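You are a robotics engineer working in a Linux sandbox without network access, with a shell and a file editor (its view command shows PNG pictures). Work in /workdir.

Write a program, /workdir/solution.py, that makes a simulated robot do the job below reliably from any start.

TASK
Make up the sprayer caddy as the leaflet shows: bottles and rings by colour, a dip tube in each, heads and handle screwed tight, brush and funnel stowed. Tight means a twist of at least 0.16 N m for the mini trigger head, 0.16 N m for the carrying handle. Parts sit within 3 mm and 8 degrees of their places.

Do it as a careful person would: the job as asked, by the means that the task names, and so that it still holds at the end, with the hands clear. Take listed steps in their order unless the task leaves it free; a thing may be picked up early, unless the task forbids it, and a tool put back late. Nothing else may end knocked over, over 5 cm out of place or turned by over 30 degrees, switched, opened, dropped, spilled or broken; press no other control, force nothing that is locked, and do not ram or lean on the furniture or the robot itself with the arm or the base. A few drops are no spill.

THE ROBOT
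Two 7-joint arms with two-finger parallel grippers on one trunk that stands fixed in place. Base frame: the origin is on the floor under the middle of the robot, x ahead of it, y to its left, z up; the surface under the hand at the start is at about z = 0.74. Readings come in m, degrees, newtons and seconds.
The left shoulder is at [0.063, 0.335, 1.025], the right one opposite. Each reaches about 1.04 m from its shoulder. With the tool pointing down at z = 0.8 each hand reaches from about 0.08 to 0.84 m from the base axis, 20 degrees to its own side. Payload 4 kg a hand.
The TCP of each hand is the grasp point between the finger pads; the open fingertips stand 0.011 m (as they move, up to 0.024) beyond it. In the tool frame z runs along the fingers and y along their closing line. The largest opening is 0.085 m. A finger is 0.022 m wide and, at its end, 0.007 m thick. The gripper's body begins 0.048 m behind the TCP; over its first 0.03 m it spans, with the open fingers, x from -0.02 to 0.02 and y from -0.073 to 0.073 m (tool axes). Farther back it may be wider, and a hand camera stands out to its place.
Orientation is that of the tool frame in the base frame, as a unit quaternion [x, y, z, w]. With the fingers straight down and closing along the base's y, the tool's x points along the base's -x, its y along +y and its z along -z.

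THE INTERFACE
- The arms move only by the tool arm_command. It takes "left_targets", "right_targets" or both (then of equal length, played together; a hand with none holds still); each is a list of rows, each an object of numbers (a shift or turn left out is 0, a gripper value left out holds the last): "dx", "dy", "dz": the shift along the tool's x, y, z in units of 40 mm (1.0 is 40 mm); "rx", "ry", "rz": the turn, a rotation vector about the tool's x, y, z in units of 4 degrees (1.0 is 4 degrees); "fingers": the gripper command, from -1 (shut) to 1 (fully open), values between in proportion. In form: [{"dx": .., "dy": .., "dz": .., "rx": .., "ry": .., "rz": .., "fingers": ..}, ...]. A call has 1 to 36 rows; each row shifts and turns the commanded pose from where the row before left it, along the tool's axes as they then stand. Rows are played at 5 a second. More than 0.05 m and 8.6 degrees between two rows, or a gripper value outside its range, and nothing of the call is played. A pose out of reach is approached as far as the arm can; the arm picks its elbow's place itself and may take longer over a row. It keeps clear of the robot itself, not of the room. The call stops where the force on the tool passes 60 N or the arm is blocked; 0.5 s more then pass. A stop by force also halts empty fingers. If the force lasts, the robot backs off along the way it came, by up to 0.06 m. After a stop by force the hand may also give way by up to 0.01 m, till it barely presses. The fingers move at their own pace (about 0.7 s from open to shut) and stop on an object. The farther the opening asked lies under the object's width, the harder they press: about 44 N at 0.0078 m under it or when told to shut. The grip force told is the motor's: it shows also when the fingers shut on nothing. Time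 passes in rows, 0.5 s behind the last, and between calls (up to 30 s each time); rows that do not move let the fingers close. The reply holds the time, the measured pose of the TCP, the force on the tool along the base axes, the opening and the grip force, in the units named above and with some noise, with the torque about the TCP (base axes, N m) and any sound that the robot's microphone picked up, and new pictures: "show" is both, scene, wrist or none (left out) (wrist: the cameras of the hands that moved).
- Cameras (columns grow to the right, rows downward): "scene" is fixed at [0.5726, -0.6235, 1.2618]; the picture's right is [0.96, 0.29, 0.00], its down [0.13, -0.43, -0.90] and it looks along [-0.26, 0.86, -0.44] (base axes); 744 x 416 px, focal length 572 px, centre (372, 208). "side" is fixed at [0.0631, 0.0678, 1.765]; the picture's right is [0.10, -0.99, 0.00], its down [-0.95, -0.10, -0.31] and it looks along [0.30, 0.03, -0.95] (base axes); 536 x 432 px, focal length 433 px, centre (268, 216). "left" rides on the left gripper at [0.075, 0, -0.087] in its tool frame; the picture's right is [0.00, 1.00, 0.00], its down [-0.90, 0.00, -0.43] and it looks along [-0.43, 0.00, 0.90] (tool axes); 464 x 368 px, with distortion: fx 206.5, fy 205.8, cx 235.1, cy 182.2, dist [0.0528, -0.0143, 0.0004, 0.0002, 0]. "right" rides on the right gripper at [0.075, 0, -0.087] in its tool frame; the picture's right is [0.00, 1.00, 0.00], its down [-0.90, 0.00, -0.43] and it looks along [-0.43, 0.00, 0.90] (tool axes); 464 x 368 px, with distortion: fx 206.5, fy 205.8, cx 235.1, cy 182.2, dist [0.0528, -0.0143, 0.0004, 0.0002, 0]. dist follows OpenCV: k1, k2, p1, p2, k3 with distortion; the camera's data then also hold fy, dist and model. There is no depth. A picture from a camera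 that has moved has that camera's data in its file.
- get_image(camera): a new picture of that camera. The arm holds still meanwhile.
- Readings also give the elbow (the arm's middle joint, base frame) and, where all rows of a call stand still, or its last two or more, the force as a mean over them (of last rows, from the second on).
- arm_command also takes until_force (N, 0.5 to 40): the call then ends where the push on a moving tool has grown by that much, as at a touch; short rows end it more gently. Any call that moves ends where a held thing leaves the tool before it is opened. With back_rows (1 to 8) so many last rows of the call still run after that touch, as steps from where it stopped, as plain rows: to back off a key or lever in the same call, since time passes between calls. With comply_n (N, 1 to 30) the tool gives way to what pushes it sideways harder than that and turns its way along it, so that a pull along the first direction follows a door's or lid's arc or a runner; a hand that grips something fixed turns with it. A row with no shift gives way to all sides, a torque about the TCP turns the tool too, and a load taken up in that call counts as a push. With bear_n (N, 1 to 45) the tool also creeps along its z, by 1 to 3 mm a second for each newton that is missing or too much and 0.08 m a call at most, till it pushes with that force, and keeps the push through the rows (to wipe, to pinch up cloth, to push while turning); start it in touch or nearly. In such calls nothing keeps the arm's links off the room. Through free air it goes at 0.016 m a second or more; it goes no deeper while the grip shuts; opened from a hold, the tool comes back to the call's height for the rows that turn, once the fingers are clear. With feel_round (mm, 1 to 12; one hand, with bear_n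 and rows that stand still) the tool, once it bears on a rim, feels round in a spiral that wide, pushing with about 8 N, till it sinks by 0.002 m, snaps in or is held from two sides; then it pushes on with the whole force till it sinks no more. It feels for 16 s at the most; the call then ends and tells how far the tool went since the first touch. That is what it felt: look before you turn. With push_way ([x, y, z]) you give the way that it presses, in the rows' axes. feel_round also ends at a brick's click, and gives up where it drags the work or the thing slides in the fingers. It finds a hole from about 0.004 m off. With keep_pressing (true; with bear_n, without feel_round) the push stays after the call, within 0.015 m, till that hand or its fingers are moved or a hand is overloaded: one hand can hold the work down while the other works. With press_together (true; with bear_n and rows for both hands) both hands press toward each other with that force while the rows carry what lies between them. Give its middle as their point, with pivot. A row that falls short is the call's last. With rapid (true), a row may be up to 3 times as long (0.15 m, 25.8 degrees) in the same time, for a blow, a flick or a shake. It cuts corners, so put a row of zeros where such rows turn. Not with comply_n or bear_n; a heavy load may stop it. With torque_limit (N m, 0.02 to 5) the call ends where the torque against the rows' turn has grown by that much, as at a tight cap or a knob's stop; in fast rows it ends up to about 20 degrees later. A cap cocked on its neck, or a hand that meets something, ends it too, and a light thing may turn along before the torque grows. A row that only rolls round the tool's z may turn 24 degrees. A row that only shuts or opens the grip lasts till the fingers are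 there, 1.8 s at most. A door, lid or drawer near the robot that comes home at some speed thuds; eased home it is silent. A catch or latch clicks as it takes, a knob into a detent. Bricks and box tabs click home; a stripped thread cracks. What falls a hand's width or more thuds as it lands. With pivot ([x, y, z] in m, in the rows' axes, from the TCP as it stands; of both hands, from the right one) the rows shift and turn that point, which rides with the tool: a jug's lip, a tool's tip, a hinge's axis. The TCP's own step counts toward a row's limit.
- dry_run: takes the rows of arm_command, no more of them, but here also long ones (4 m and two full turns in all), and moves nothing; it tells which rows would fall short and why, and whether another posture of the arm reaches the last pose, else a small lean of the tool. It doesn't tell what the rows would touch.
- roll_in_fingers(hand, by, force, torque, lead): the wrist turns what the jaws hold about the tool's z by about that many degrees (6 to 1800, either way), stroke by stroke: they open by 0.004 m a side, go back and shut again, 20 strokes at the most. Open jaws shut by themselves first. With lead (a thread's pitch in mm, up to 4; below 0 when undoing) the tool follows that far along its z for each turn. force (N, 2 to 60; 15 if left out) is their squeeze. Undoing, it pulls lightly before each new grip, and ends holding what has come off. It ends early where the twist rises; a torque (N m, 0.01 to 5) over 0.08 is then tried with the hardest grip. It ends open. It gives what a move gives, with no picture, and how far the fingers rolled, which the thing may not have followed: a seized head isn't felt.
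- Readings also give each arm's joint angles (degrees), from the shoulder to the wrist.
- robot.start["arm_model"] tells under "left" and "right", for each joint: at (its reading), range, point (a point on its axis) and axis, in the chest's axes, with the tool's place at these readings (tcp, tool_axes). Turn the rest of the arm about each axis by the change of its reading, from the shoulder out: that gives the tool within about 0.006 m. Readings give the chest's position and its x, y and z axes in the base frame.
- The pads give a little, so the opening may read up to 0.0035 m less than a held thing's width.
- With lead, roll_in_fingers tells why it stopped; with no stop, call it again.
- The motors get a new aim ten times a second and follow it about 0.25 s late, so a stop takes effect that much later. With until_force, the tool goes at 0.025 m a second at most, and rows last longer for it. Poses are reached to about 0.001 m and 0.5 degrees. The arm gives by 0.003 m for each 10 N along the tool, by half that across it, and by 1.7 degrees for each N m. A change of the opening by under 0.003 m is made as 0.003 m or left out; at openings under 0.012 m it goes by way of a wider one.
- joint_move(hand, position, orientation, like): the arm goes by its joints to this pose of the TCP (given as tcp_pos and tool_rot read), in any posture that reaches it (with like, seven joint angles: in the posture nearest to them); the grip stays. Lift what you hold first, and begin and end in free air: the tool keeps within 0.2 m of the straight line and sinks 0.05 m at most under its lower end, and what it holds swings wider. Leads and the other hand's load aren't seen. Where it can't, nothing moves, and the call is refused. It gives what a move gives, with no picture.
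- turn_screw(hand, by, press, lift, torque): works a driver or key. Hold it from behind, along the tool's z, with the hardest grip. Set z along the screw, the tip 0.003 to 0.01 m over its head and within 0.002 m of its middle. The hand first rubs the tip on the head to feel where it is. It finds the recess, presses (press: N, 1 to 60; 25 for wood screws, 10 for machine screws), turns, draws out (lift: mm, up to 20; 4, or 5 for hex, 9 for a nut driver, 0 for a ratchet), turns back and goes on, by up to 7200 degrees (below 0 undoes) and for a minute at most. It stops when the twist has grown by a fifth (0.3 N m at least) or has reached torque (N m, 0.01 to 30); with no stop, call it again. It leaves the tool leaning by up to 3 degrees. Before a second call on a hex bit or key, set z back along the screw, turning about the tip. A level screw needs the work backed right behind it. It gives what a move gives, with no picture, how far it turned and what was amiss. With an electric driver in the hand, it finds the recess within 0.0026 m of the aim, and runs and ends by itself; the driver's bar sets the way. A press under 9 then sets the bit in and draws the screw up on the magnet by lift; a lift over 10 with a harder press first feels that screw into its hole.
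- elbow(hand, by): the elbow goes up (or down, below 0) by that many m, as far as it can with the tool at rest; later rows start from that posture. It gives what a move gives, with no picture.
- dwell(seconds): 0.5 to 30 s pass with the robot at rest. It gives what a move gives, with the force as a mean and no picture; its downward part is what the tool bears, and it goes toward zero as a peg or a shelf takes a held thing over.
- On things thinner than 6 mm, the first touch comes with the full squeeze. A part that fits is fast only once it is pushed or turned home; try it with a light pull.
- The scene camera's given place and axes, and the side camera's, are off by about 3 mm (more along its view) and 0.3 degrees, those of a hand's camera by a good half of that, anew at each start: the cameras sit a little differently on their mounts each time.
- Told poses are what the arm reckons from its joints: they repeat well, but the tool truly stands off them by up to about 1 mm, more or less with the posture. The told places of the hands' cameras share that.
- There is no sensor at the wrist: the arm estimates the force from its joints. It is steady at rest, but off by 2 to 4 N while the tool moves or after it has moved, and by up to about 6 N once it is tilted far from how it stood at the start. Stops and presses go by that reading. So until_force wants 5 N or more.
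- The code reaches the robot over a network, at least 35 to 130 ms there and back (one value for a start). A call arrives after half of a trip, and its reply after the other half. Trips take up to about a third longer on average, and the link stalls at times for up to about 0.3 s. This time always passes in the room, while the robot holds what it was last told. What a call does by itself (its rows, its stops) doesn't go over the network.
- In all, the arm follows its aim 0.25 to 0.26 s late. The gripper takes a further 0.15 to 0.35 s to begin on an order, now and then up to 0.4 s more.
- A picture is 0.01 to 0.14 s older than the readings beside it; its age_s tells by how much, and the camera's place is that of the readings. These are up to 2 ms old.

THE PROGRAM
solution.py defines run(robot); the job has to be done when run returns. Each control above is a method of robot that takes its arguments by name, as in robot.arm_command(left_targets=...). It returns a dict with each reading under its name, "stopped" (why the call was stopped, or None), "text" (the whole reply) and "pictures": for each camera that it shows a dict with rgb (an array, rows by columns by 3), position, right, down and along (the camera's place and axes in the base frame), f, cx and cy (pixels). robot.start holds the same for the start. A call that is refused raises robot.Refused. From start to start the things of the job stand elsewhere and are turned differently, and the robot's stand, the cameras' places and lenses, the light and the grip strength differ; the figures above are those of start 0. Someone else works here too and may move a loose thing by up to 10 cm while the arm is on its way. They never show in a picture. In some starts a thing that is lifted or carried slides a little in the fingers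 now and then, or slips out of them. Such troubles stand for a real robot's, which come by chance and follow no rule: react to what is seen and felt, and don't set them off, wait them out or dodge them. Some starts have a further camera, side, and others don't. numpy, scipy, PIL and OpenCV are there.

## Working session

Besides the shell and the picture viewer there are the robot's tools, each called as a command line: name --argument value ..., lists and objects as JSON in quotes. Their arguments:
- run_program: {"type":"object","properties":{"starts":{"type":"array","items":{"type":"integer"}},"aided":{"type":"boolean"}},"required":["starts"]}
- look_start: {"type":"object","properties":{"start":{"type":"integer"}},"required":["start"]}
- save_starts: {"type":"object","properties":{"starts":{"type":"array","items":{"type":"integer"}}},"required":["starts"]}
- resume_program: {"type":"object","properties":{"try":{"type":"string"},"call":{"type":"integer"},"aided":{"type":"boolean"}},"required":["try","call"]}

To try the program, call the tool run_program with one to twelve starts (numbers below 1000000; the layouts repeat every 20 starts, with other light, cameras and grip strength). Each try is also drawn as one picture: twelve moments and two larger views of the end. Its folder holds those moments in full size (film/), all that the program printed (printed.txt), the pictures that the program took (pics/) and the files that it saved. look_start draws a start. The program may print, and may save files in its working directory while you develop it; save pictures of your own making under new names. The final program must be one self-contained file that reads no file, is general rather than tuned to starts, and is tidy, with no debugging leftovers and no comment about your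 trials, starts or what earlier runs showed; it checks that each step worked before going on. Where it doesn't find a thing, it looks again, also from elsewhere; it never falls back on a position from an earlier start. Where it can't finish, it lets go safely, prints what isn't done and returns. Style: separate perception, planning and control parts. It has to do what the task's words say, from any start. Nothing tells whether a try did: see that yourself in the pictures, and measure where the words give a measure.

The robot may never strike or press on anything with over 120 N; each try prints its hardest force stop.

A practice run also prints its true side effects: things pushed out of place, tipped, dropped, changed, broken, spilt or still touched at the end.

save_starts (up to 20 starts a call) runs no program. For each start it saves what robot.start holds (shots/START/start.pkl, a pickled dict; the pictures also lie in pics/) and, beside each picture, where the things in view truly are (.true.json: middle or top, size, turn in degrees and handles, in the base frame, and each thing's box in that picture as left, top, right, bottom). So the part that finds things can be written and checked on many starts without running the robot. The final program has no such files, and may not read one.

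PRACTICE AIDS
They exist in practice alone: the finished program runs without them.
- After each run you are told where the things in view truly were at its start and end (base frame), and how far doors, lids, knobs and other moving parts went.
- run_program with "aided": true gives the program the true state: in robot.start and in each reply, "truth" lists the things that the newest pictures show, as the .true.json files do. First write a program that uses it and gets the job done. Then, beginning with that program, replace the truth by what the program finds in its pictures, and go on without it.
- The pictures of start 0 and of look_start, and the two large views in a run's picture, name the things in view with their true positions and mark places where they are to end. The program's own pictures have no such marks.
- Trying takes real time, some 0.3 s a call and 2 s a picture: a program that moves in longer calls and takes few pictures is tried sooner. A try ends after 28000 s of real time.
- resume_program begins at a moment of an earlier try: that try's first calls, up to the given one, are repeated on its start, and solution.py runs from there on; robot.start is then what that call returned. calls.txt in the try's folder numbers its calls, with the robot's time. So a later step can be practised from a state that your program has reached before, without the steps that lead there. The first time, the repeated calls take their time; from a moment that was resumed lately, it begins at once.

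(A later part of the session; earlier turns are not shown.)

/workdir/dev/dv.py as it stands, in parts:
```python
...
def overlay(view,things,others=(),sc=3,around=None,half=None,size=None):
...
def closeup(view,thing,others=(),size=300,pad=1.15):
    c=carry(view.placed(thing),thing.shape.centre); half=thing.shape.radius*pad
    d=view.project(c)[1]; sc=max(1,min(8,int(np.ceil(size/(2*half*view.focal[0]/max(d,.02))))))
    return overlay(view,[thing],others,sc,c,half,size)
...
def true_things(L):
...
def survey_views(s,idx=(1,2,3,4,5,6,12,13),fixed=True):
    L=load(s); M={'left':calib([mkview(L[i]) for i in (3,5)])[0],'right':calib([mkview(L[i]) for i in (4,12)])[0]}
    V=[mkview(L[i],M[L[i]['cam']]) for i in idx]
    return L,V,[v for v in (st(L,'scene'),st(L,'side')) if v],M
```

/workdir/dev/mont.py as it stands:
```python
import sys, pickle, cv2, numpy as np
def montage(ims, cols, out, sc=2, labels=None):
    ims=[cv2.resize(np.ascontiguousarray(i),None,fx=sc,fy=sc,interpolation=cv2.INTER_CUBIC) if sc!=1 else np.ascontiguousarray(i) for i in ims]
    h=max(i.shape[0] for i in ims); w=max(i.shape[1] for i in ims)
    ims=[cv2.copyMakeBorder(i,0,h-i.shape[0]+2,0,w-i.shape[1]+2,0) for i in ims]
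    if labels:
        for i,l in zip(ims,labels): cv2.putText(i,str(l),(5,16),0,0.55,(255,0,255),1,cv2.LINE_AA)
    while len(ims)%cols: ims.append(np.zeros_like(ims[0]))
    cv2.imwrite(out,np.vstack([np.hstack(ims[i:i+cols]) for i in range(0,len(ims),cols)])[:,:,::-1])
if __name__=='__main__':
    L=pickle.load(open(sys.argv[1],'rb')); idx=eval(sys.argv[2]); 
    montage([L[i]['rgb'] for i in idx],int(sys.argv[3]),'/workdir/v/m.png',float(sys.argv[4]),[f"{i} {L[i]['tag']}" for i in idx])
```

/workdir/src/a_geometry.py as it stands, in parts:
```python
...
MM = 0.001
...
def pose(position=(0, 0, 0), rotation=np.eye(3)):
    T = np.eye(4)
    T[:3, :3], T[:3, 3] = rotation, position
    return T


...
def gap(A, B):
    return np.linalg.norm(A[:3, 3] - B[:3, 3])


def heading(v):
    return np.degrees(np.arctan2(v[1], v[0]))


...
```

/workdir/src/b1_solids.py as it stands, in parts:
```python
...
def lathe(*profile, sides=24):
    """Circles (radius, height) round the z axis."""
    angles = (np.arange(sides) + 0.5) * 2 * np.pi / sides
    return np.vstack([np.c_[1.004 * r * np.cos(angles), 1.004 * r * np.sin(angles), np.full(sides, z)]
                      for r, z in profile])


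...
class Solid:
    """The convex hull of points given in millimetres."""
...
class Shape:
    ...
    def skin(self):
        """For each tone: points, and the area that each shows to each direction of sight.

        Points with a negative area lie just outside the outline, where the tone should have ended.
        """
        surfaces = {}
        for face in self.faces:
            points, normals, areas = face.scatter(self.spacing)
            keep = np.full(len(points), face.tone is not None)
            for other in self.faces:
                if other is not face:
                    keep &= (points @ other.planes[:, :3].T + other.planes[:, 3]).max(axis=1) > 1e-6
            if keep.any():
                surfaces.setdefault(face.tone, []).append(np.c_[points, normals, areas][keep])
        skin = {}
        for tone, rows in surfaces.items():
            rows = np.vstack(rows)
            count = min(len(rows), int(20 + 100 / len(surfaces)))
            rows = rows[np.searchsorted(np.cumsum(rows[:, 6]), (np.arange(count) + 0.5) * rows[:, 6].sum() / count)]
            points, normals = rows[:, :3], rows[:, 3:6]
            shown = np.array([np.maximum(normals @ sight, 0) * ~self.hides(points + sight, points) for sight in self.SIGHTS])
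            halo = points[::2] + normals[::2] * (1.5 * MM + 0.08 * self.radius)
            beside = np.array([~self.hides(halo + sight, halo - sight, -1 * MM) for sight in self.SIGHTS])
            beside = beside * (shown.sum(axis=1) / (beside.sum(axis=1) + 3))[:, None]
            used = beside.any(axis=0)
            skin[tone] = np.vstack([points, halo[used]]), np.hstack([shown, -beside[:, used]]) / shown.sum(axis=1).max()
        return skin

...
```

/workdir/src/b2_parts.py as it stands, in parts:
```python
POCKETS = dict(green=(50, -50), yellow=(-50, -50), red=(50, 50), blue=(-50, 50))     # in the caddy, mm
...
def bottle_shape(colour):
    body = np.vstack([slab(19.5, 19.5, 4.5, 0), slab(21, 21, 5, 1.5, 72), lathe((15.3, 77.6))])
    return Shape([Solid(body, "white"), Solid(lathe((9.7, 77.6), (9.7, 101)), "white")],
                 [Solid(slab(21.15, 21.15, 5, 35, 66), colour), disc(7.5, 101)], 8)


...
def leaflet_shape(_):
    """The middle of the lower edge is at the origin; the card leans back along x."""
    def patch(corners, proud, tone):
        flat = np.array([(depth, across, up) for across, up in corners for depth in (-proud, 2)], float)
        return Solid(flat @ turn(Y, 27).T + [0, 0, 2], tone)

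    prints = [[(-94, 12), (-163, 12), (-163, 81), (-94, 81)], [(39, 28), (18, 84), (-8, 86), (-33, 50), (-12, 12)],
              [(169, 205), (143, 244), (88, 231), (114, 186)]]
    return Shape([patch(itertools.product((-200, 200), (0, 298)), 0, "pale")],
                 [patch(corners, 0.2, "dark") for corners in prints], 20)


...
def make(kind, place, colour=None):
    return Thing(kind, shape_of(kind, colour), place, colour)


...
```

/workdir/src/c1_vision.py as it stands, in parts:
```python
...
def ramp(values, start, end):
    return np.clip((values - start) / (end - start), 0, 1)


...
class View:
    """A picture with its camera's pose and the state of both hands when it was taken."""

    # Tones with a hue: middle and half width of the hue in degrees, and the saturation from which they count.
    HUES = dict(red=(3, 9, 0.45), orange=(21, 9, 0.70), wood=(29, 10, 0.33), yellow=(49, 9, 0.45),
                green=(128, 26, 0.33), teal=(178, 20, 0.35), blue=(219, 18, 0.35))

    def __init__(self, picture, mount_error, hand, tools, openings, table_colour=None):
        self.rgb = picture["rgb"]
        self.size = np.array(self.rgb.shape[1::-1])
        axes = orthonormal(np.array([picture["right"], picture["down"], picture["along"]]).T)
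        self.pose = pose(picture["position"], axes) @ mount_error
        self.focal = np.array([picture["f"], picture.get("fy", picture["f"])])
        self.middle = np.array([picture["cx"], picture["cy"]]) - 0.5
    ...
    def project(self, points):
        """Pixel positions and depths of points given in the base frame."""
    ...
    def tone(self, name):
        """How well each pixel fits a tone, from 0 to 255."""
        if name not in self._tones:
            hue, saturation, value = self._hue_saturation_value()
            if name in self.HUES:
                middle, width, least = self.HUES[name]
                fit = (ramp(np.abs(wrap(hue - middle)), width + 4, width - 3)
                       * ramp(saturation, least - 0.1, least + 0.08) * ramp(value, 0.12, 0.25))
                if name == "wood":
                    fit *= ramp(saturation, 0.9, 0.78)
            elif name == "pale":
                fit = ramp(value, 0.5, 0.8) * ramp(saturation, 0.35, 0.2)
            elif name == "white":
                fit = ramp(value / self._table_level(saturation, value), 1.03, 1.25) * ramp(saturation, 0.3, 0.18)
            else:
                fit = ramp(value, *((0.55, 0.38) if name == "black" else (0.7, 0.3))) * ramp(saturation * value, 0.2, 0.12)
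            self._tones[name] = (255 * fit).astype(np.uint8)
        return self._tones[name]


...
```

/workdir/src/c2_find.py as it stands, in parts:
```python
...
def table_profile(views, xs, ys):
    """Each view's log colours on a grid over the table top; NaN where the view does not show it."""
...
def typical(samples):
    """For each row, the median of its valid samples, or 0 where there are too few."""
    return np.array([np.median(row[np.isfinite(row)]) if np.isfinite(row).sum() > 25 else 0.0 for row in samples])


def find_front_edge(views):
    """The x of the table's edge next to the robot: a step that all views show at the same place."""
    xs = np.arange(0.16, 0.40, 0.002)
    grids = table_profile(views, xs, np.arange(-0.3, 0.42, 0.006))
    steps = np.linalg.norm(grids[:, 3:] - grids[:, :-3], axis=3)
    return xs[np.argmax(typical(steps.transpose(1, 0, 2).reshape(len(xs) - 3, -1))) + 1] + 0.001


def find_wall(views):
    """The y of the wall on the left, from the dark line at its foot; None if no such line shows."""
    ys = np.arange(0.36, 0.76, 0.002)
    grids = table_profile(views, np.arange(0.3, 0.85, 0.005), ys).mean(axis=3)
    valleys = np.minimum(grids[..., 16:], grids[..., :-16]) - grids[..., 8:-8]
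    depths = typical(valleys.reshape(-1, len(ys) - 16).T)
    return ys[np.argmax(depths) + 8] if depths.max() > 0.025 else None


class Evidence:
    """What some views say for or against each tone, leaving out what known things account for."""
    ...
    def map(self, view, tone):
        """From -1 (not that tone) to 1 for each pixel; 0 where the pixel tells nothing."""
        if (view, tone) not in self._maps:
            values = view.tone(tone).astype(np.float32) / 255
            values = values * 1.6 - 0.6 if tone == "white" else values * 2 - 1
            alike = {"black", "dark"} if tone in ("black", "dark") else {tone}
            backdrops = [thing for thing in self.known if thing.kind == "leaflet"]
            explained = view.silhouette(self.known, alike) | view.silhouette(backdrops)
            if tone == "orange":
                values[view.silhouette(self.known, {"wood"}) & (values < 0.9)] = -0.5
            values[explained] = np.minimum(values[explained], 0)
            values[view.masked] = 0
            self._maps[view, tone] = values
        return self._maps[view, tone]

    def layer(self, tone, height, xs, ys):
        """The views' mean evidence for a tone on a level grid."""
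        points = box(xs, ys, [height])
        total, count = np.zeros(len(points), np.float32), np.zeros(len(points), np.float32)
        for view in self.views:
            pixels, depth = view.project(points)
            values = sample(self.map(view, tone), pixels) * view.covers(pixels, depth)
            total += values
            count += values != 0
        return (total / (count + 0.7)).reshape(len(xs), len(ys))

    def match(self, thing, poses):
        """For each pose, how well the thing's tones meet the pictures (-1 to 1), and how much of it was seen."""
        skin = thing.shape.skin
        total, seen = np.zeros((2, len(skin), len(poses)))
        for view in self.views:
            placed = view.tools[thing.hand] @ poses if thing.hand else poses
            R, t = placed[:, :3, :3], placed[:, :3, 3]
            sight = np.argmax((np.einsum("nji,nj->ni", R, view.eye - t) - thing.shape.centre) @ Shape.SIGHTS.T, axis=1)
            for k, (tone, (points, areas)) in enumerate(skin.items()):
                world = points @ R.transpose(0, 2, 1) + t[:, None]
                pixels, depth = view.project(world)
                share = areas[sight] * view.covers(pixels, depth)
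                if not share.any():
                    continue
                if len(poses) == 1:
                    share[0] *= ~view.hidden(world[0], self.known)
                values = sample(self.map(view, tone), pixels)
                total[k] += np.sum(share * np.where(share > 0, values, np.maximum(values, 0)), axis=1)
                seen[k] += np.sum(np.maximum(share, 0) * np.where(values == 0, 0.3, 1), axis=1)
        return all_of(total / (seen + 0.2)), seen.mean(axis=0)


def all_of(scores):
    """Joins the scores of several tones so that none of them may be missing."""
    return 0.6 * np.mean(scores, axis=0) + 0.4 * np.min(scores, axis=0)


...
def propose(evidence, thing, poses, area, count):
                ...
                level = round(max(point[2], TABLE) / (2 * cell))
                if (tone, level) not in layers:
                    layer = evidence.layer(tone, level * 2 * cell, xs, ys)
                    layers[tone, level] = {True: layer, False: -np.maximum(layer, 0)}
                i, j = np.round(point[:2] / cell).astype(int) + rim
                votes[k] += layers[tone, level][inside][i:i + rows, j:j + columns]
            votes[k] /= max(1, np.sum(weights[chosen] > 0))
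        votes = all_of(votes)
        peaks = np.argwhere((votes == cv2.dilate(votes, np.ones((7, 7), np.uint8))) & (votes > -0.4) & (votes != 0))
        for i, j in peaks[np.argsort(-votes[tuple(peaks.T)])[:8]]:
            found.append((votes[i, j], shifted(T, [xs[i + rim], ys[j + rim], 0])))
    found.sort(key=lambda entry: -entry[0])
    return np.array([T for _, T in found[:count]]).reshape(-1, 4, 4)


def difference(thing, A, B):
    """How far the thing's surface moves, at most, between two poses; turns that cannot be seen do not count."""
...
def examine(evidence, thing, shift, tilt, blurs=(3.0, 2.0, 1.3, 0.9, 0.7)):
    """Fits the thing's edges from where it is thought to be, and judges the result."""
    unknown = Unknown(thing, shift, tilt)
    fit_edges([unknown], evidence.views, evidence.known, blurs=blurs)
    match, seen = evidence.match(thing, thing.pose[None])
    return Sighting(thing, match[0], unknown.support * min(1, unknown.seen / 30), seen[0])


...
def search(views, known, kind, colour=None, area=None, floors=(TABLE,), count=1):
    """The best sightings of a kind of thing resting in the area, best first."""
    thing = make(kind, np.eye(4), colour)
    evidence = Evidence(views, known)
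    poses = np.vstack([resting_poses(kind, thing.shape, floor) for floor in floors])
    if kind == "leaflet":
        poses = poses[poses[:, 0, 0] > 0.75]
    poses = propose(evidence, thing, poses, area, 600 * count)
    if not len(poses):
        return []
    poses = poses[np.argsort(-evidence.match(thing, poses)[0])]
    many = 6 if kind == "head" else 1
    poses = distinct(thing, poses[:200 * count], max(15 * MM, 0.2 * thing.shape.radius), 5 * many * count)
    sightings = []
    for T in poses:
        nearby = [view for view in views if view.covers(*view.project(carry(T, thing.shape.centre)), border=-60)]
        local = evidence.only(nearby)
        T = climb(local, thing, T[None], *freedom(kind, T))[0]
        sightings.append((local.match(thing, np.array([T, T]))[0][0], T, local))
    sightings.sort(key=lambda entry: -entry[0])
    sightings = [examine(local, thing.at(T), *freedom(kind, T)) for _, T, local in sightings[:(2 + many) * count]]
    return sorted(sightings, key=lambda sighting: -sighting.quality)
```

View /workdir/v/m.png

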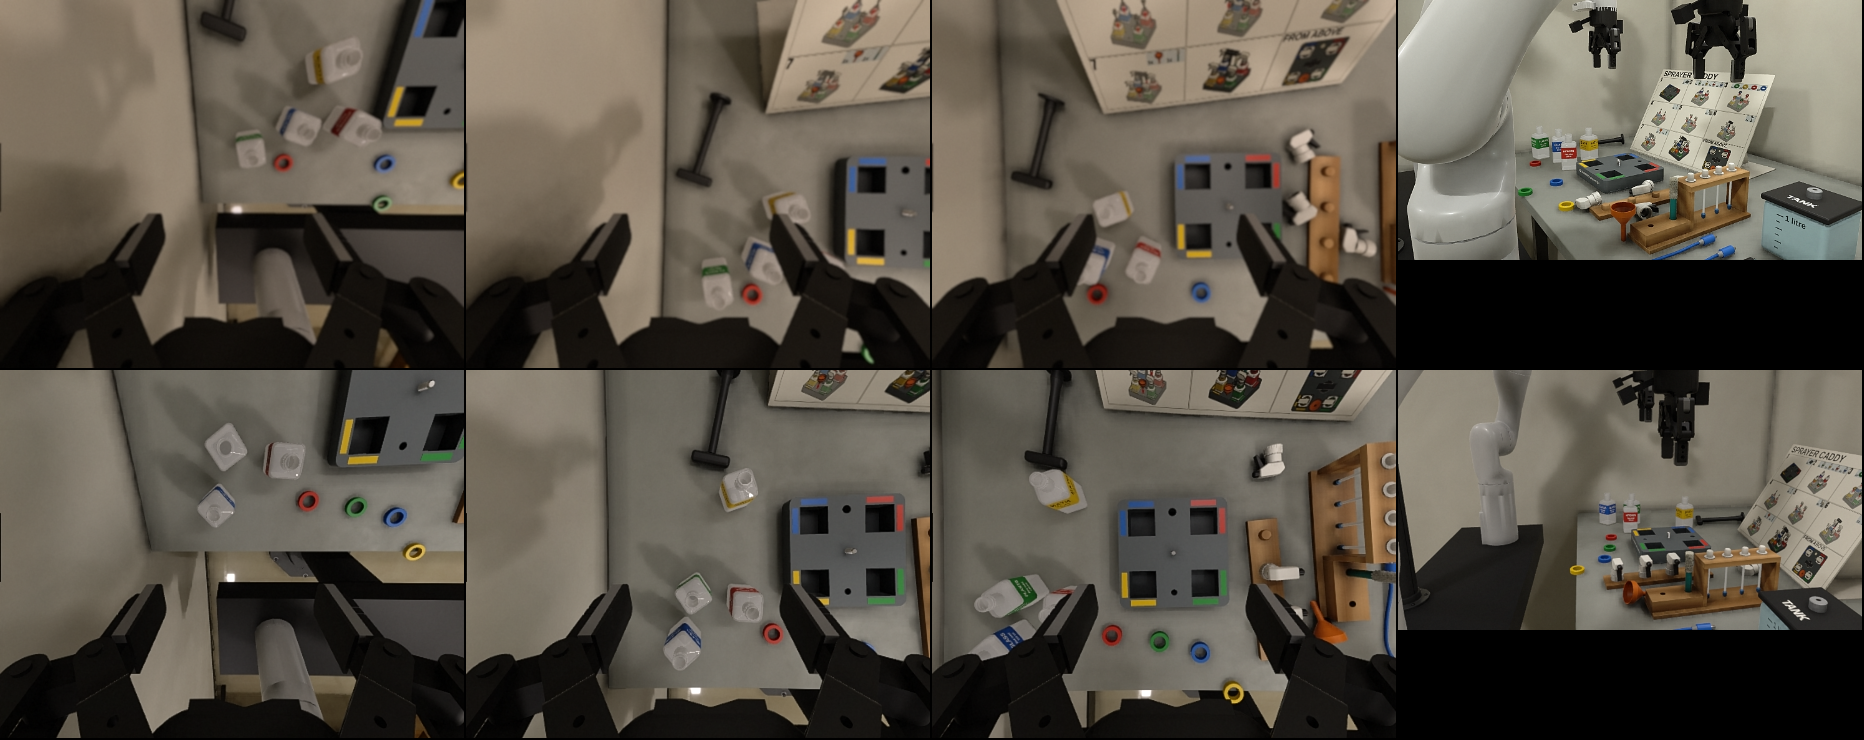

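```bash
cd /workdir && python3 - <<'EOF'
import re
def sub(f,a,b):
    s=open(f).read(); assert a in s,(f,a); open(f,'w').write(s.replace(a,b))
sub('src/c1_vision.py','''HUES = dict(red=(3, 9, 0.45), orange=(21, 9, 0.70), wood=(29, 10, 0.33), yellow=(49, 9, 0.45),
                green=(128, 26, 0.33), teal=(178, 20, 0.35), blue=(219, 18, 0.35))''','''HUES = dict(red=(2, 10, 0.35), orange=(21, 9, 0.70), wood=(29, 10, 0.33), yellow=(49, 9, 0.40),
                green=(126, 28, 0.20), teal=(178, 20, 0.30), blue=(221, 18, 0.30))''')
sub('src/c1_vision.py','''                    fit *= ramp(saturation, 0.9, 0.78)
''','''                    fit *= ramp(saturation, 0.9, 0.78)
                fit = cv2.morphologyEx(fit.astype(np.float32), cv2.MORPH_CLOSE, np.ones((3, 3), np.uint8))
            elif name == "milky":
                fit = (0.55 * self.tone("pale") + 0.45 * self.tone("white")) / 255
''')
sub('src/b2_parts.py','''Solid(body, "white"), Solid(lathe((9.7, 77.6), (9.7, 101)), "white")''','''Solid(body, "milky"), Solid(lathe((9.7, 77.6), (9.7, 101)), "milky")''')
sub('src/b1_solids.py','''            used = beside.any(axis=0)
''','''            used = beside.any(axis=0) & (tone not in ("pale", "milky"))
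''')
sub('src/c2_find.py','all_of(total / (seen + 0.2))','all_of((total - 0.1) / (seen + 0.2))')
sub('src/c2_find.py','''    return xs[np.argmax(typical(steps.transpose(1, 0, 2).reshape(len(xs) - 3, -1))) + 1] + 0.001
''','''    steps = typical(steps.transpose(1, 0, 2).reshape(len(xs) - 3, -1))
    last = np.flatnonzero(steps >= min(0.3, 0.5 * steps.max()))[-1]
    near = slice(max(last - 4, 0), last + 1)
    return xs[near][np.argmax(steps[near])] + 0.003
''')
EOF
cd dev && cat > t6.py <<'EOF'
from dv import *
ims=[]
for s in eval(sys.argv[1]):
    L,V,F,M=survey_views(s); TT=true_things(L); known=[]; xe=find_front_edge(V); yw=find_wall(V); line=f'{s:2} {xe:.3f} {yw}'[:14]; A=np.array([[xe-.01,-.32],[.92,yw or .6]])
    for kind,col in [('caddy',None),('leaflet',None),('rack',None),('board',None)]+[('bottle',c) for c in POCKETS]+[('ring',c) for c in POCKETS]+[('handle',None)]:
        t=time.time()
        r=search(V+(F if kind in('leaflet','bottle') else []),known,kind,col,np.array([[.6,-.15],[1.0,.45]]) if kind=='leaflet' else A)
        if not r: line+=f' {kind}:NONE'; continue
        b=r[0]; known.append(b.thing); tr=[x for x in TT if x.kind==kind and x.colour==col]
        other=[x.quality for x in r if gap(x.thing.pose,b.thing.pose)>0.02]
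        if kind in ('leaflet','bottle'): line+=f' {kind[:3]}:{b.match:.2f}/{b.support:.2f}'.replace('0.','.')+(f'({max(other):.1f})' if other else '')+(f'e{difference(b.thing,b.thing.pose,tr[0].pose)/MM:.0f}' if tr else '')
        elif tr and difference(b.thing,b.thing.pose,tr[0].pose)>0.005: line+=f' BAD {kind}'
    print(line,flush=True)
    ims+=[overlay(V[4],known,sc=2)[:560],overlay(F[0],known,sc=2)[:,250:1178]]
montage(ims,6,f'/workdir/v/{sys.argv[2]}.png',.35)
EOF
(python3 t6.py "range(0,20,2)" m2 > o2.txt &  python3 t6.py "range(1,20,2)" m > o1.txt; wait); cat o1.txt o2.txt
```

```text
 1 0.277 0.586 lea:.06/.46(0.2) bot:-.14/.31(0.1)e104 bot:-.21/.39e103 bot:-.24/.21(0.0)e110 bot:.13/.27e109
 3 0.275 0.538 lea:.03/.49(0.1) bot:.36/.59e2 bot:.32/.58e1 bot:.49/.64e1 bot:.43/.63e2
 5 0.277 0.484 lea:-.02/.58(0.1) bot:.44/.61e3 bot:.38/.52e4 bot:.34/.49e2 bot:.37/.59e2
 7 0.325 0.488 lea:.14/.56(0.1) bot:.30/.59e2 bot:.52/.59e1 bot:.51/.62e2 bot:.48/.56e2
 9 0.201 0.486 lea:.04/.57(0.2) bot:.52/.64e1 bot:.56/.61e1 bot:.45/.62e1 bot:.42/.64e1
11 0.327 0.486 lea:.02/.53(0.1) bot:.46/.54e2 bot:.47/.57e1 bot:.43/.60e2 bot:.34/.58e1
13 0.203 0.486 lea:.11/.57(0.2) bot:.50/.68(0.1)e1 bot:-.28/.17(-0.0)e193 bot:.51/.66(0.1)e1 bot:-.32/.33(0.0)e108 BAD ring
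15 0.201 0.486 lea:.02/.55(0.2) bot:.56/.64e1 bot:.51/.61e1 bot:.45/.65(0.1)e1 bot:.44/.57e1
17 0.325 0.486 lea:.00/.46(0.2) bot:.61/.65e1 bot:.51/.60e1 bot:.44/.61e0 bot:.46/.60e1
19 0.277 0.586 lea:.01/.45(0.2) bot:-.23/.34(0.0)e895 bot:.55/.58(0.1)e1 bot:-.28/.35e102 bot:.45/.56(0.1)e1
 0 0.173 0.534 lea:.15/.51 bot:.36/.53e2 bot:.35/.49e2 bot:.45/.57e1 bot:.14/.47(0.1)e3
 2 0.275 0.534 lea:.00/.50(0.1) bot:.37/.55e2 bot:.50/.59e1 bot:.37/.54e1 bot:.41/.59e1
 4 0.277 0.588 lea:-.05/.41(0.1) bot:-.11/.32(0.1)e106 bot:.47/.54(0.1)e1 bot:-.17/.26(0.0)e106 bot:.01/.26e110
 6 0.201 0.488 lea:-.01/.47(0.1) bot:.09/.52e2 bot:.37/.46e1 bot:.37/.48e2 bot:.39/.48e2
 8 0.201 0.486 lea:.03/.62(0.0) bot:.45/.55e1 bot:.36/.53e1 bot:.25/.58(0.0)e1 bot:.46/.57e1
10 0.325 0.486 lea:.04/.45(0.2) bot:.50/.59e1 bot:.60/.58e1 bot:.52/.57e1 bot:.61/.63e1
12 0.201 0.486 lea:.13/.48(0.1) bot:.35/.52(0.1)e2 bot:.44/.53(0.1)e2 bot:.35/.54(0.1)e2 bot:.53/.53(0.1)e1
14 0.277 0.486 lea:-.02/.50(0.1) bot:.45/.49(0.1)e1 bot:.52/.50e2 bot:.40/.50e2 bot:.43/.52e1
16 0.275 0.586 lea:.17/.46(0.1) bot:.39/.45e3 bot:.40/.48e1 bot:.45/.55e0 bot:.33/.55e1
18 0.205 0.488 lea:.04/.47(0.1) bot:-.20/.32(0.0)e104 bot:.46/.52(0.2)e3 bot:.50/.54(0.1)e3 bot:-.16/.41(0.2)e108
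```

```bash
cd /workdir && python3 - <<'EOF'
def sub(f,a,b):
    s=open(f).read(); assert a in s,(f,a); open(f,'w').write(s.replace(a,b))
sub('src/c2_find.py','return (total / (count + 0.7)).reshape','return ((total - 0.5) / (count + 0.5)).reshape')
sub('src/c2_find.py','(votes > -0.4) & (votes != 0))','(votes > -0.9))')
EOF
cd dev; cat > t0.py <<'EOF'
from dv import *
for s in (0,9,13,1,7):
    L,V,F,M=survey_views(s)
    xs = np.arange(0.16, 0.40, 0.004)
    grids = table_profile(V, xs, np.arange(-0.3, 0.42, 0.006))
    steps = np.linalg.norm(grids[:, 2:] - grids[:, :-2], axis=3)
    steps = typical(steps.transpose(1, 0, 2).reshape(len(xs) - 2, -1))
    print(s,' '.join(f'{x*1000+4:.0f}:{v:.2f}' for x,v in zip(xs,steps) if v>0.05), 'ringx',min(t.pose[0,3] for t in true_things(L) if t.kind=='ring'))
EOF
python3 t0.py; (python3 t6.py "(4,6,18,0)" m2 > o2.txt &  python3 t6.py "(1,13,19)" m > o1.txt; wait); cat o1.txt o2.txt
```

```text
0 164:1.22 168:0.59 172:2.78 176:2.52 180:0.76 184:0.05 232:0.06 236:0.06 240:0.06 244:0.06 248:0.07 252:0.11 256:0.11 260:0.09 264:0.08 268:0.08 272:0.08 276:0.08 280:0.07 284:0.07 288:0.05 304:0.05 308:0.06 312:0.06 316:0.07 320:0.08 324:0.09 328:0.11 332:0.12 336:0.11 340:0.09 344:0.07 348:0.08 352:0.08 356:0.09 360:0.07 364:0.08 368:0.07 372:0.07 376:0.07 380:0.07 384:0.06 388:0.07 392:0.09 ringx 0.246
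9 164:1.18 168:0.64 172:0.12 176:0.05 192:0.09 196:0.29 200:2.01 204:1.99 208:0.78 212:0.14 220:0.06 224:0.14 228:0.17 232:0.09 308:0.05 332:0.05 348:0.05 352:0.06 356:0.08 360:0.10 364:0.09 368:0.10 372:0.11 376:0.13 380:0.12 384:0.12 388:0.11 392:0.11 ringx 0.232
13 164:0.72 168:0.16 172:0.10 176:0.10 180:0.10 184:0.09 188:0.10 192:0.11 196:0.26 200:2.01 204:2.28 208:0.52 212:0.08 216:0.07 220:0.11 224:0.25 228:0.23 232:0.08 304:0.05 312:0.05 368:0.05 372:0.06 376:0.08 380:0.07 384:0.06 388:0.05 392:0.06 ringx 0.275
1 164:1.01 168:0.60 172:0.09 192:0.06 196:0.22 200:1.61 204:1.70 208:0.53 212:0.20 248:0.07 252:0.11 256:0.11 260:0.10 264:0.09 268:0.06 272:0.22 276:0.54 280:0.47 284:0.07 336:0.05 340:0.06 344:0.08 348:0.06 352:0.06 356:0.06 360:0.06 364:0.05 ringx 0.322
7 164:0.69 168:0.16 172:0.06 180:0.05 184:0.05 192:0.08 196:0.73 200:2.17 204:1.73 208:0.33 212:0.05 264:0.07 268:0.09 272:0.09 276:0.08 280:0.06 284:0.05 316:0.06 320:0.21 324:0.79 328:0.54 332:0.06 368:0.05 372:0.06 376:0.06 380:0.05 384:0.06 388:0.07 392:0.08 ringx 0.349
 1 0.277 0.586 lea:.06/.46(0.2) bot:.38/.47e2 bot:.40/.56e2 bot:.38/.54e2 bot:.46/.55e2
13 0.203 0.486 lea:.11/.57(0.2) bot:.54/.68e1 bot:.55/.66e1 bot:.53/.66e1 bot:.51/.70e1
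19 0.277 0.586 lea:.01/.45(0.2) bot:.28/.58e1 bot:.55/.59e2 bot:.44/.59e1 bot:.49/.57e1
 4 0.277 0.588 lea:-.04/.34(0.1) bot:.52/.56e2 bot:.47/.54e1 bot:.38/.58e1 bot:.52/.53(0.1)e1
 6 0.201 0.488 lea:-.01/.47(0.1) bot:.09/.52e2 bot:.37/.46e1 bot:.37/.48e2 bot:.39/.48e2
18 0.205 0.488 lea:.04/.47(0.1) bot:.49/.54e2 bot:.49/.51e3 bot:.50/.54(0.1)e3 bot:.34/.58e2
 0 0.173 0.534 lea:.15/.51 bot:.36/.53e2 bot:.35/.49e2 bot:.45/.57e1 bot:.14/.47e3
```

```bash
cd /workdir && python3 - <<'EOF'
s=open('src/c2_find.py').read()
i=s.index('def find_front_edge'); j=s.index('def find_wall')
open('src/c2_find.py','w').write(s[:i]+s[j:])
EOF
cd dev; cat > t0.py <<'EOF'
from dv import *
ims=[]
for s in (0,4,9,14,17,19):
    L,V,F,M=survey_views(s)
    r=search(V+F,[],'leaflet',None,np.array([[.6,-.15],[1.0,.45]])); b=r[0].thing
    print(s,b.pose[:3,3],heading(b.pose[:3,0]),r[0].match,r[0].support)
    ims+=[overlay(V[4],[b],sc=2)[:560],overlay(F[0],[b],sc=2)[:,560:1488]]
montage(ims,4,f'/workdir/v/m.png',.5)
EOF
python3 t0.py
```

```text
0 [0.66  0.257 0.739] -8.102626643765408 0.15131319564980064 0.5134386330602507
4 [0.73  0.134 0.739] 14.690471168071744 -0.02606318570010288 0.311250715542985
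9 [0.665 0.1   0.739] 6.644094385042812 0.03810553108962454 0.5745923011114102
14 [0.565 0.173 0.739] -35.210108156196846 0.18284750243325723 0.17366617697646602
17 [0.843 0.082 0.739] 2.3612901320283 0.00438825315005259 0.46357055422144205
19 [0.75  0.08  0.739] -3.1341165066691485 0.014137577161174003 0.44518945132500776
```

View /workdir/v/m.png

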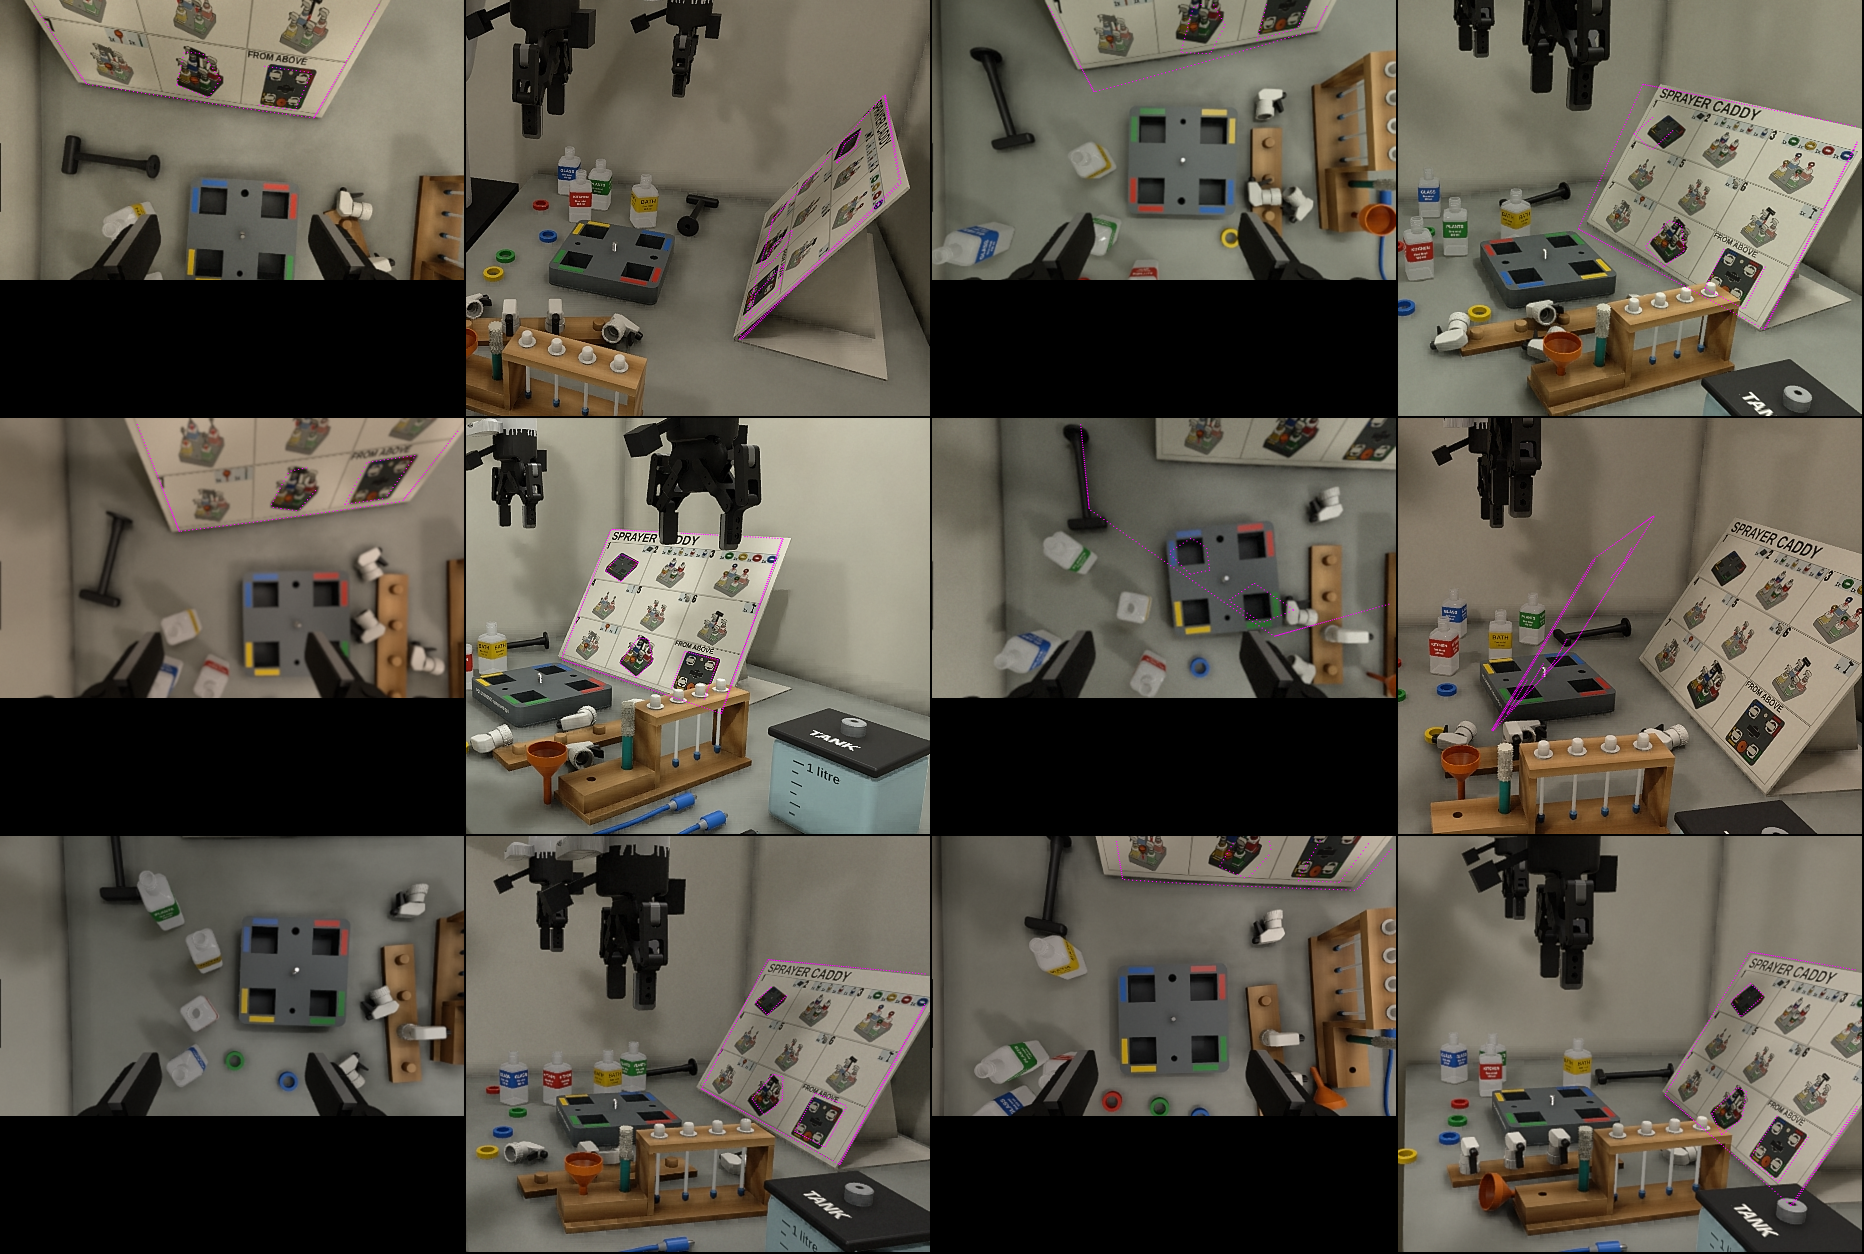

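```bash
cd /workdir && python3 - <<'EOF'
def sub(f,a,b):
    s=open(f).read(); assert a in s,(f,a); open(f,'w').write(s.replace(a,b))
sub('src/b2_parts.py','patch(corners, 0.2, "dark")','patch(corners, 0.2, "print")')
sub('src/c1_vision.py','''            elif name == "white":''','''            elif name == "print":
                paper = cv2.morphologyEx(cv2.blur(value, (3, 3)), cv2.MORPH_CLOSE, np.ones((61, 61), np.uint8))
                fit = ramp(cv2.blur(value, (5, 5)) / np.maximum(paper, 0.8), 0.85, 0.65)
            elif name == "white":''')
sub('src/c2_find.py','''alike = {"black", "dark"} if tone in ("black", "dark") else {tone}''','''alike = {"black", "dark"} if tone in ("black", "dark") else None if tone == "print" else {tone}''')
sub('src/c2_find.py','poses[:, 0, 0] > 0.75','poses[:, 0, 0] > 0.85')
EOF
cd dev; cat > t0.py <<'EOF'
from dv import *
for s in eval(sys.argv[1]):
    L,V,F,M=survey_views(s)
    c=search(V,[],'caddy',None,np.array([[.3,-.1],[.8,.4]]))[0].thing
    r=search(V+F,[c],'leaflet',None,np.array([[.65,-.15],[1.0,.45]]),count=2); b=r[0].thing
    print(s,c.pose[:2,3],b.pose[:2,3],heading(b.pose[:3,0]).round(),round(r[0].match,2),round(r[0].support,2),[round(float(x.quality),2) for x in r if gap(x.thing.pose,b.pose)>0.02])
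EOF
(python3 t0.py "range(0,20,2)" > o2.txt &  python3 t0.py "range(1,20,2)" > o1.txt; wait); cat o1.txt o2.txt
```

```text
1 [0.536 0.205] [0.698 0.112] -4.0 0.73 0.43 [0.36, 0.34, 0.22]
3 [0.525 0.15 ] [0.744 0.152] -12.0 0.46 0.49 [0.39, 0.34, 0.23]
5 [0.539 0.088] [0.758 0.028] 6.0 0.63 0.58 [0.35, 0.28, 0.27, 0.26, 0.25]
7 [0.565 0.144] [0.775 0.121] 5.0 0.61 0.56 [0.37, 0.28, 0.28, 0.25]
9 [0.476 0.1  ] [0.665 0.1  ] 7.0 0.77 0.58 [0.46, 0.42, 0.38, 0.38]
11 [0.57 0.11] [0.781 0.106] 1.0 0.58 0.54 [0.36, 0.33, 0.27, 0.25, 0.23]
13 [0.533 0.059] [0.713 0.096] 6.0 0.71 0.56 [0.36, 0.34, 0.33, 0.32]
15 [0.475 0.1  ] [0.663 0.084] 4.0 0.76 0.54 [0.39, 0.38, 0.31, 0.3]
17 [0.593 0.102] [0.831 0.07 ] 1.0 0.56 0.54 [0.38, 0.37, 0.36, 0.32, 0.29]
19 [0.518 0.192] [0.75  0.084] -4.0 0.45 0.45 [0.32, 0.3, 0.2, 0.18]
0 [0.434 0.187] [0.661 0.257] -8.0 0.7 0.51 [0.39, 0.39, 0.39, 0.36]
2 [0.565 0.141] [0.759 0.124] 7.0 0.68 0.42 [0.31, 0.26, 0.2]
4 [0.553 0.174] [0.744 0.143] 9.0 0.66 0.53 [0.36, 0.35, 0.31, 0.23]
6 [0.476 0.101] [0.677 0.051] 13.0 0.77 0.48 [0.41, 0.41, 0.28, 0.25, 0.21]
8 [0.551 0.098] [0.764 0.121] 2.0 0.67 0.61 [0.37, 0.32, 0.25]
10 [0.576 0.1  ] [0.778 0.034] -14.0 0.59 0.47 [0.44, 0.29, 0.26]
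12 [0.502 0.089] [0.713 0.02 ] 3.0 0.68 0.49 [0.29, 0.27, 0.26]
14 [0.551 0.108] [0.757 0.001] -4.0 0.51 0.49 [0.39, 0.37, 0.3, 0.27, 0.2]
16 [0.564 0.217] [0.742 0.118] -4.0 0.55 0.47 [0.34, 0.28, 0.28]
18 [0.518 0.124] [0.693 0.143] 6.0 0.8 0.45 [0.39, 0.35, 0.31, 0.31]
```

```bash
cd /workdir/dev; cat > t7.py <<'EOF'
from dv import *
ims=[]
for s in eval(sys.argv[1]):
    L,V,F,M=survey_views(s,(1,2,3,4,5,6,12,13,16,17,18,19)); TT=true_things(L); known=[]; A=np.array([[.21,-.32],[.92,.6]])
    C=V[8:]; V=V[:8]
    for kind in ('caddy','leaflet','rack','board'):
        known.append(search(V+(F if kind=='leaflet' else []),known,kind,None,np.array([[.65,-.15],[1.0,.45]]) if kind=='leaflet' else A,count=1+(kind=='leaflet'))[0].thing)
    rack=known[2]; line=f'{s:2} '
    R=[v for v in V if v.hand=='right']
    for kind,places in RACK_PLACES.items():
        for p in places:
            r=examine(Evidence(R,known),make(kind,rack.pose@pose(np.array(p)*MM)),(2,2,1),1.0)
            tr=min([difference(r.thing,r.thing.pose,x.pose) for x in TT if x.kind==kind]+[9])/MM
            line+=f' {kind[:3]}:{r.match:.2f}/{r.support:.2f}e{tr:.0f}'.replace('0.','.')
            if kind=='funnel':
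                r=search(R,known,kind,None,A)[0]; tr=min([difference(r.thing,r.thing.pose,x.pose) for x in TT if x.kind==kind]+[9])/MM
                line+=f' [{r.match:.2f}/{r.support:.2f}e{tr:.0f}]'.replace('0.','.')
            known.append(r.thing)
    print(line); line='   '
    heads=[]; W=R+C[:3]
    for k in range(4):
        t=time.time()
        r=search(W,known,'head',None,np.array([[.25,-.2],[.78,.15]]),floors=(TABLE+0.004,)); b=r[0]; known.append(b.thing); heads.append(b.thing)
        other=[x.quality for x in r if difference(b.thing,x.thing.pose,b.thing.pose)>0.01 and gap(x.thing.pose,b.thing.pose)<0.05]
        line+=f' {b.match:.2f}/{b.support:.2f}={b.quality:.2f}({max(other+[0]):.2f}) up{b.thing.pose[2,2]:.2f} t{time.time()-t:.1f} |'
    print(line,flush=True)
    for h in heads:
        v=min(C[:3],key=lambda v:np.linalg.norm(v.project(h.centre)[0]-[232,130])); ims+=[closeup(v,h,known,220,1.3)]
montage(ims,8,f'/workdir/v/{sys.argv[2]}.png',1)
EOF
(python3 t7.py "range(10,20)" m2 > o2.txt &  python3 t7.py "range(0,10)" m > o1.txt; wait); cat o1.txt o2.txt
```

```text
 0  fun:.29/.80e2 [.34/.55e9] bru:-.32/.86e1 tub:-.54/.80e2 tub:-.36/.79e2 tub:-.34/.78e2 tub:-.49/.77e3
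    0.49/0.77=0.66(0.29) up-0.21 t2.1 | 0.28/0.74=0.56(0.00) up1.00 t2.2 | 0.22/0.74=0.53(0.18) up1.00 t2.1 | 0.10/0.76=0.50(0.27) up-0.34 t2.2 |
 1  fun:.57/.75e4 [.56/.54e8] bru:-.36/.80e3 tub:-.25/.79e3 tub:-.24/.77e3 tub:-.24/.84e2 tub:-.23/.83e2
    0.34/0.69=0.55(0.00) up1.00 t2.3 | 0.26/0.67=0.51(0.00) up1.00 t2.2 | 0.18/0.71=0.49(0.37) up-0.08 t2.2 | 0.10/0.66=0.44(0.31) up1.00 t2.2 |
 2  fun:-.57/.24e43 [.37/.65e1] bru:-.29/.74e1 tub:-.53/.77e3 tub:-.46/.81e2 tub:-.42/.80e2 tub:-.43/.81e1
    0.23/0.68=0.50(0.00) up1.00 t2.1 | 0.18/0.68=0.48(0.00) up1.00 t2.0 | 0.09/0.68=0.45(0.30) up0.06 t2.1 | 0.15/0.64=0.44(0.04) up1.00 t2.4 |
 3  fun:.15/.43e9000 [.26/.46e9000] bru:-.39/.77e2 tub:-.24/.76e2 tub:-.30/.81e2 tub:-.26/.78e1 tub:-.23/.82e1
    0.37/0.69=0.56(0.40) up-0.11 t2.3 | 0.26/0.67=0.50(0.00) up1.00 t1.9 | 0.11/0.72=0.48(0.40) up-0.15 t1.9 | 0.15/0.68=0.47(0.17) up1.00 t2.2 |
 4  fun:.43/.81e2 [.48/.60e8] bru:-.19/.81e2 tub:-.39/.82e2 tub:-.46/.83e1 tub:-.49/.81e1 tub:-.46/.78e2
    0.41/0.76=0.62(0.62) up-0.10 t2.4 | 0.44/0.73=0.62(0.33) up-0.31 t2.4 | 0.28/0.76=0.57(0.00) up-0.13 t2.1 | 0.15/0.80=0.54(0.35) up-0.23 t2.4 |
 5  fun:-.56/.22e65 [.35/.79e1] bru:-.23/.81e2 tub:-.50/.74e1 tub:-.41/.80e2 tub:-.33/.80e1 tub:-.23/.77e2
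    0.38/0.78=0.62(0.00) up-0.05 t2.4 | 0.37/0.75=0.60(0.35) up-0.13 t2.3 | 0.26/0.75=0.56(0.00) up0.13 t2.4 | 0.26/0.73=0.54(0.34) up-0.11 t2.5 |
 6  fun:-.55/.19e51 [.39/.60e1] bru:-.26/.66e2 tub:-.34/.69e2 tub:-.40/.68e2 tub:-.40/.78e2 tub:-.48/.75e1
    0.33/0.64=0.51(0.33) up-0.31 t2.3 | 0.20/0.68=0.48(0.00) up0.17 t2.5 | 0.22/0.64=0.47(0.26) up-0.35 t2.4 | 0.12/0.62=0.42(0.01) up1.00 t2.2 |
 7  fun:-.56/.15e44 [.38/.78e1] bru:-.28/.79e1 tub:-.56/.71e2 tub:-.41/.71e2 tub:-.55/.79e1 tub:-.43/.78e2
    0.39/0.76=0.61(0.53) up-0.13 t2.2 | 0.43/0.72=0.60(0.42) up-0.34 t1.9 | 0.30/0.70=0.54(0.33) up-0.06 t2.3 | 0.12/0.78=0.52(0.00) up1.00 t2.1 |
 8  fun:-.58/.28e215 [.34/.52e8] bru:-.67/.32e124 tub:-.43/.84e1 tub:-.58/.73e2 tub:-.75/.33e30 tub:-.66/.24e62
    0.19/0.66=0.47(0.00) up-0.10 t2.3 | 0.16/0.62=0.44(0.40) up-0.32 t2.3 | 0.01/0.72=0.44(0.35) up-0.11 t1.9 | 0.05/0.67=0.42(0.00) up1.00 t2.1 |
 9  fun:-.52/.29e45 [.19/.76e1] bru:-.26/.81e1 tub:-.43/.79e2 tub:-.42/.77e2 tub:-.29/.81e3 tub:-.47/.79e2
    0.39/0.78=0.62(0.45) up0.12 t2.3 | 0.36/0.74=0.59(0.28) up-0.17 t2.2 | 0.34/0.74=0.58(0.45) up-0.13 t2.2 | 0.28/0.74=0.56(0.49) up-0.11 t1.7 |
10  fun:.46/.69e2 [.48/.59e8] bru:-.29/.73e2 tub:-.58/.74e2 tub:-.50/.79e2 tub:-.56/.78e2 tub:-.51/.76e2
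    0.41/0.72=0.60(0.00) up0.15 t2.1 | 0.26/0.67=0.51(0.24) up-0.53 t1.8 | 0.25/0.41=0.35(0.34) up-0.08 t2.0 | -0.00/0.71=0.42(0.00) up1.00 t1.9 |
11  fun:-.52/.26e47 [.40/.72e2] bru:-.29/.81e2 tub:-.55/.69e3 tub:-.56/.77e2 tub:-.53/.74e2 tub:-.55/.75e2
    0.30/0.74=0.56(0.00) up0.12 t2.0 | 0.27/0.75=0.56(0.00) up0.12 t2.0 | 0.21/0.73=0.52(0.47) up-0.09 t2.1 | 0.06/0.71=0.45(0.00) up1.00 t2.3 |
12  fun:.20/.84e2 [.27/.62e9] bru:-.35/.89e2 tub:-.43/.76e2 tub:-.34/.80e1 tub:-.34/.79e1 tub:-.37/.79e1
    0.21/0.73=0.52(0.30) up-0.20 t2.3 | 0.29/0.72=0.55(0.36) up0.01 t2.2 | 0.27/0.75=0.56(0.00) up1.00 t2.0 | 0.22/0.70=0.51(0.50) up-0.08 t1.9 |
13  fun:.42/.80e1 [.49/.65e8] bru:-.29/.87e0 tub:-.36/.78e2 tub:-.30/.79e2 tub:-.30/.80e1 tub:-.50/.77e1
    0.37/0.77=0.61(0.57) up1.00 t2.3 | 0.34/0.74=0.58(0.39) up-0.12 t2.2 | 0.23/0.76=0.54(0.00) up-0.11 t2.3 | 0.23/0.74=0.54(0.43) up-0.12 t2.3 |
14  fun:-.55/.23e61 [.37/.62e1] bru:-.27/.81e1 tub:-.52/.71e1 tub:-.45/.74e1 tub:-.48/.80e1 tub:-.49/.76e1
    0.34/0.67=0.54(0.20) up-0.11 t2.3 | 0.04/0.67=0.42(0.23) up-0.00 t1.8 | 0.11/0.65=0.43(0.00) up1.00 t2.2 | -0.00/0.67=0.40(0.35) up-0.09 t2.5 |
15  fun:.44/.78e1 [.52/.63e8] bru:-.25/.79e2 tub:-.52/.75e2 tub:-.34/.82e2 tub:-.43/.80e1 tub:-.38/.81e2
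    0.41/0.75=0.62(0.51) up-0.13 t2.3 | 0.25/0.76=0.56(0.41) up0.19 t2.6 | 0.25/0.73=0.54(0.28) up-0.33 t2.2 | 0.18/0.71=0.50(0.32) up0.02 t1.8 |
16  fun:.48/.80e2 [.56/.61e9] bru:-.17/.79e2 tub:-.39/.81e3 tub:-.38/.84e2 tub:-.41/.81e2 tub:-.46/.79e2
    0.34/0.73=0.57(0.00) up1.00 t2.4 | 0.22/0.78=0.55(0.00) up-0.14 t2.2 | 0.21/0.75=0.53(0.00) up-0.11 t2.4 | 0.20/0.73=0.52(0.00) up0.17 t2.4 |
17  fun:.38/.67e1 [.44/.57e8] bru:-.28/.71e1 tub:-.57/.77e1 tub:-.50/.77e2 tub:-.50/.77e2 tub:-.51/.81e1
    0.36/0.72=0.58(0.50) up-0.14 t2.3 | 0.32/0.69=0.54(0.25) up0.18 t2.5 | 0.20/0.66=0.48(0.00) up1.00 t2.2 | 0.00/0.67=0.40(0.00) up0.03 t2.0 |
18  fun:.41/.73e3 [.46/.66e8] bru:-.30/.78e2 tub:-.40/.74e1 tub:-.45/.74e2 tub:-.35/.72e2 tub:-.56/.77e1
    0.34/0.72=0.57(0.53) up0.02 t2.2 | 0.24/0.73=0.53(0.32) up0.15 t2.1 | 0.15/0.74=0.51(0.39) up-0.03 t1.7 | 0.03/0.67=0.42(0.24) up-0.07 t1.5 |
19  fun:-.53/.21e9000 [.49/.84e9000] bru:-.07/.79e1 tub:-.47/.77e2 tub:-.39/.84e2 tub:-.40/.82e1 tub:-.42/.79e2
    0.42/0.74=0.62(0.00) up1.00 t2.0 | 0.34/0.72=0.57(0.00) up1.00 t1.8 | 0.22/0.75=0.54(0.00) up-0.10 t1.7 | 0.19/0.67=0.48(0.25) up1.00 t2.1 |
```

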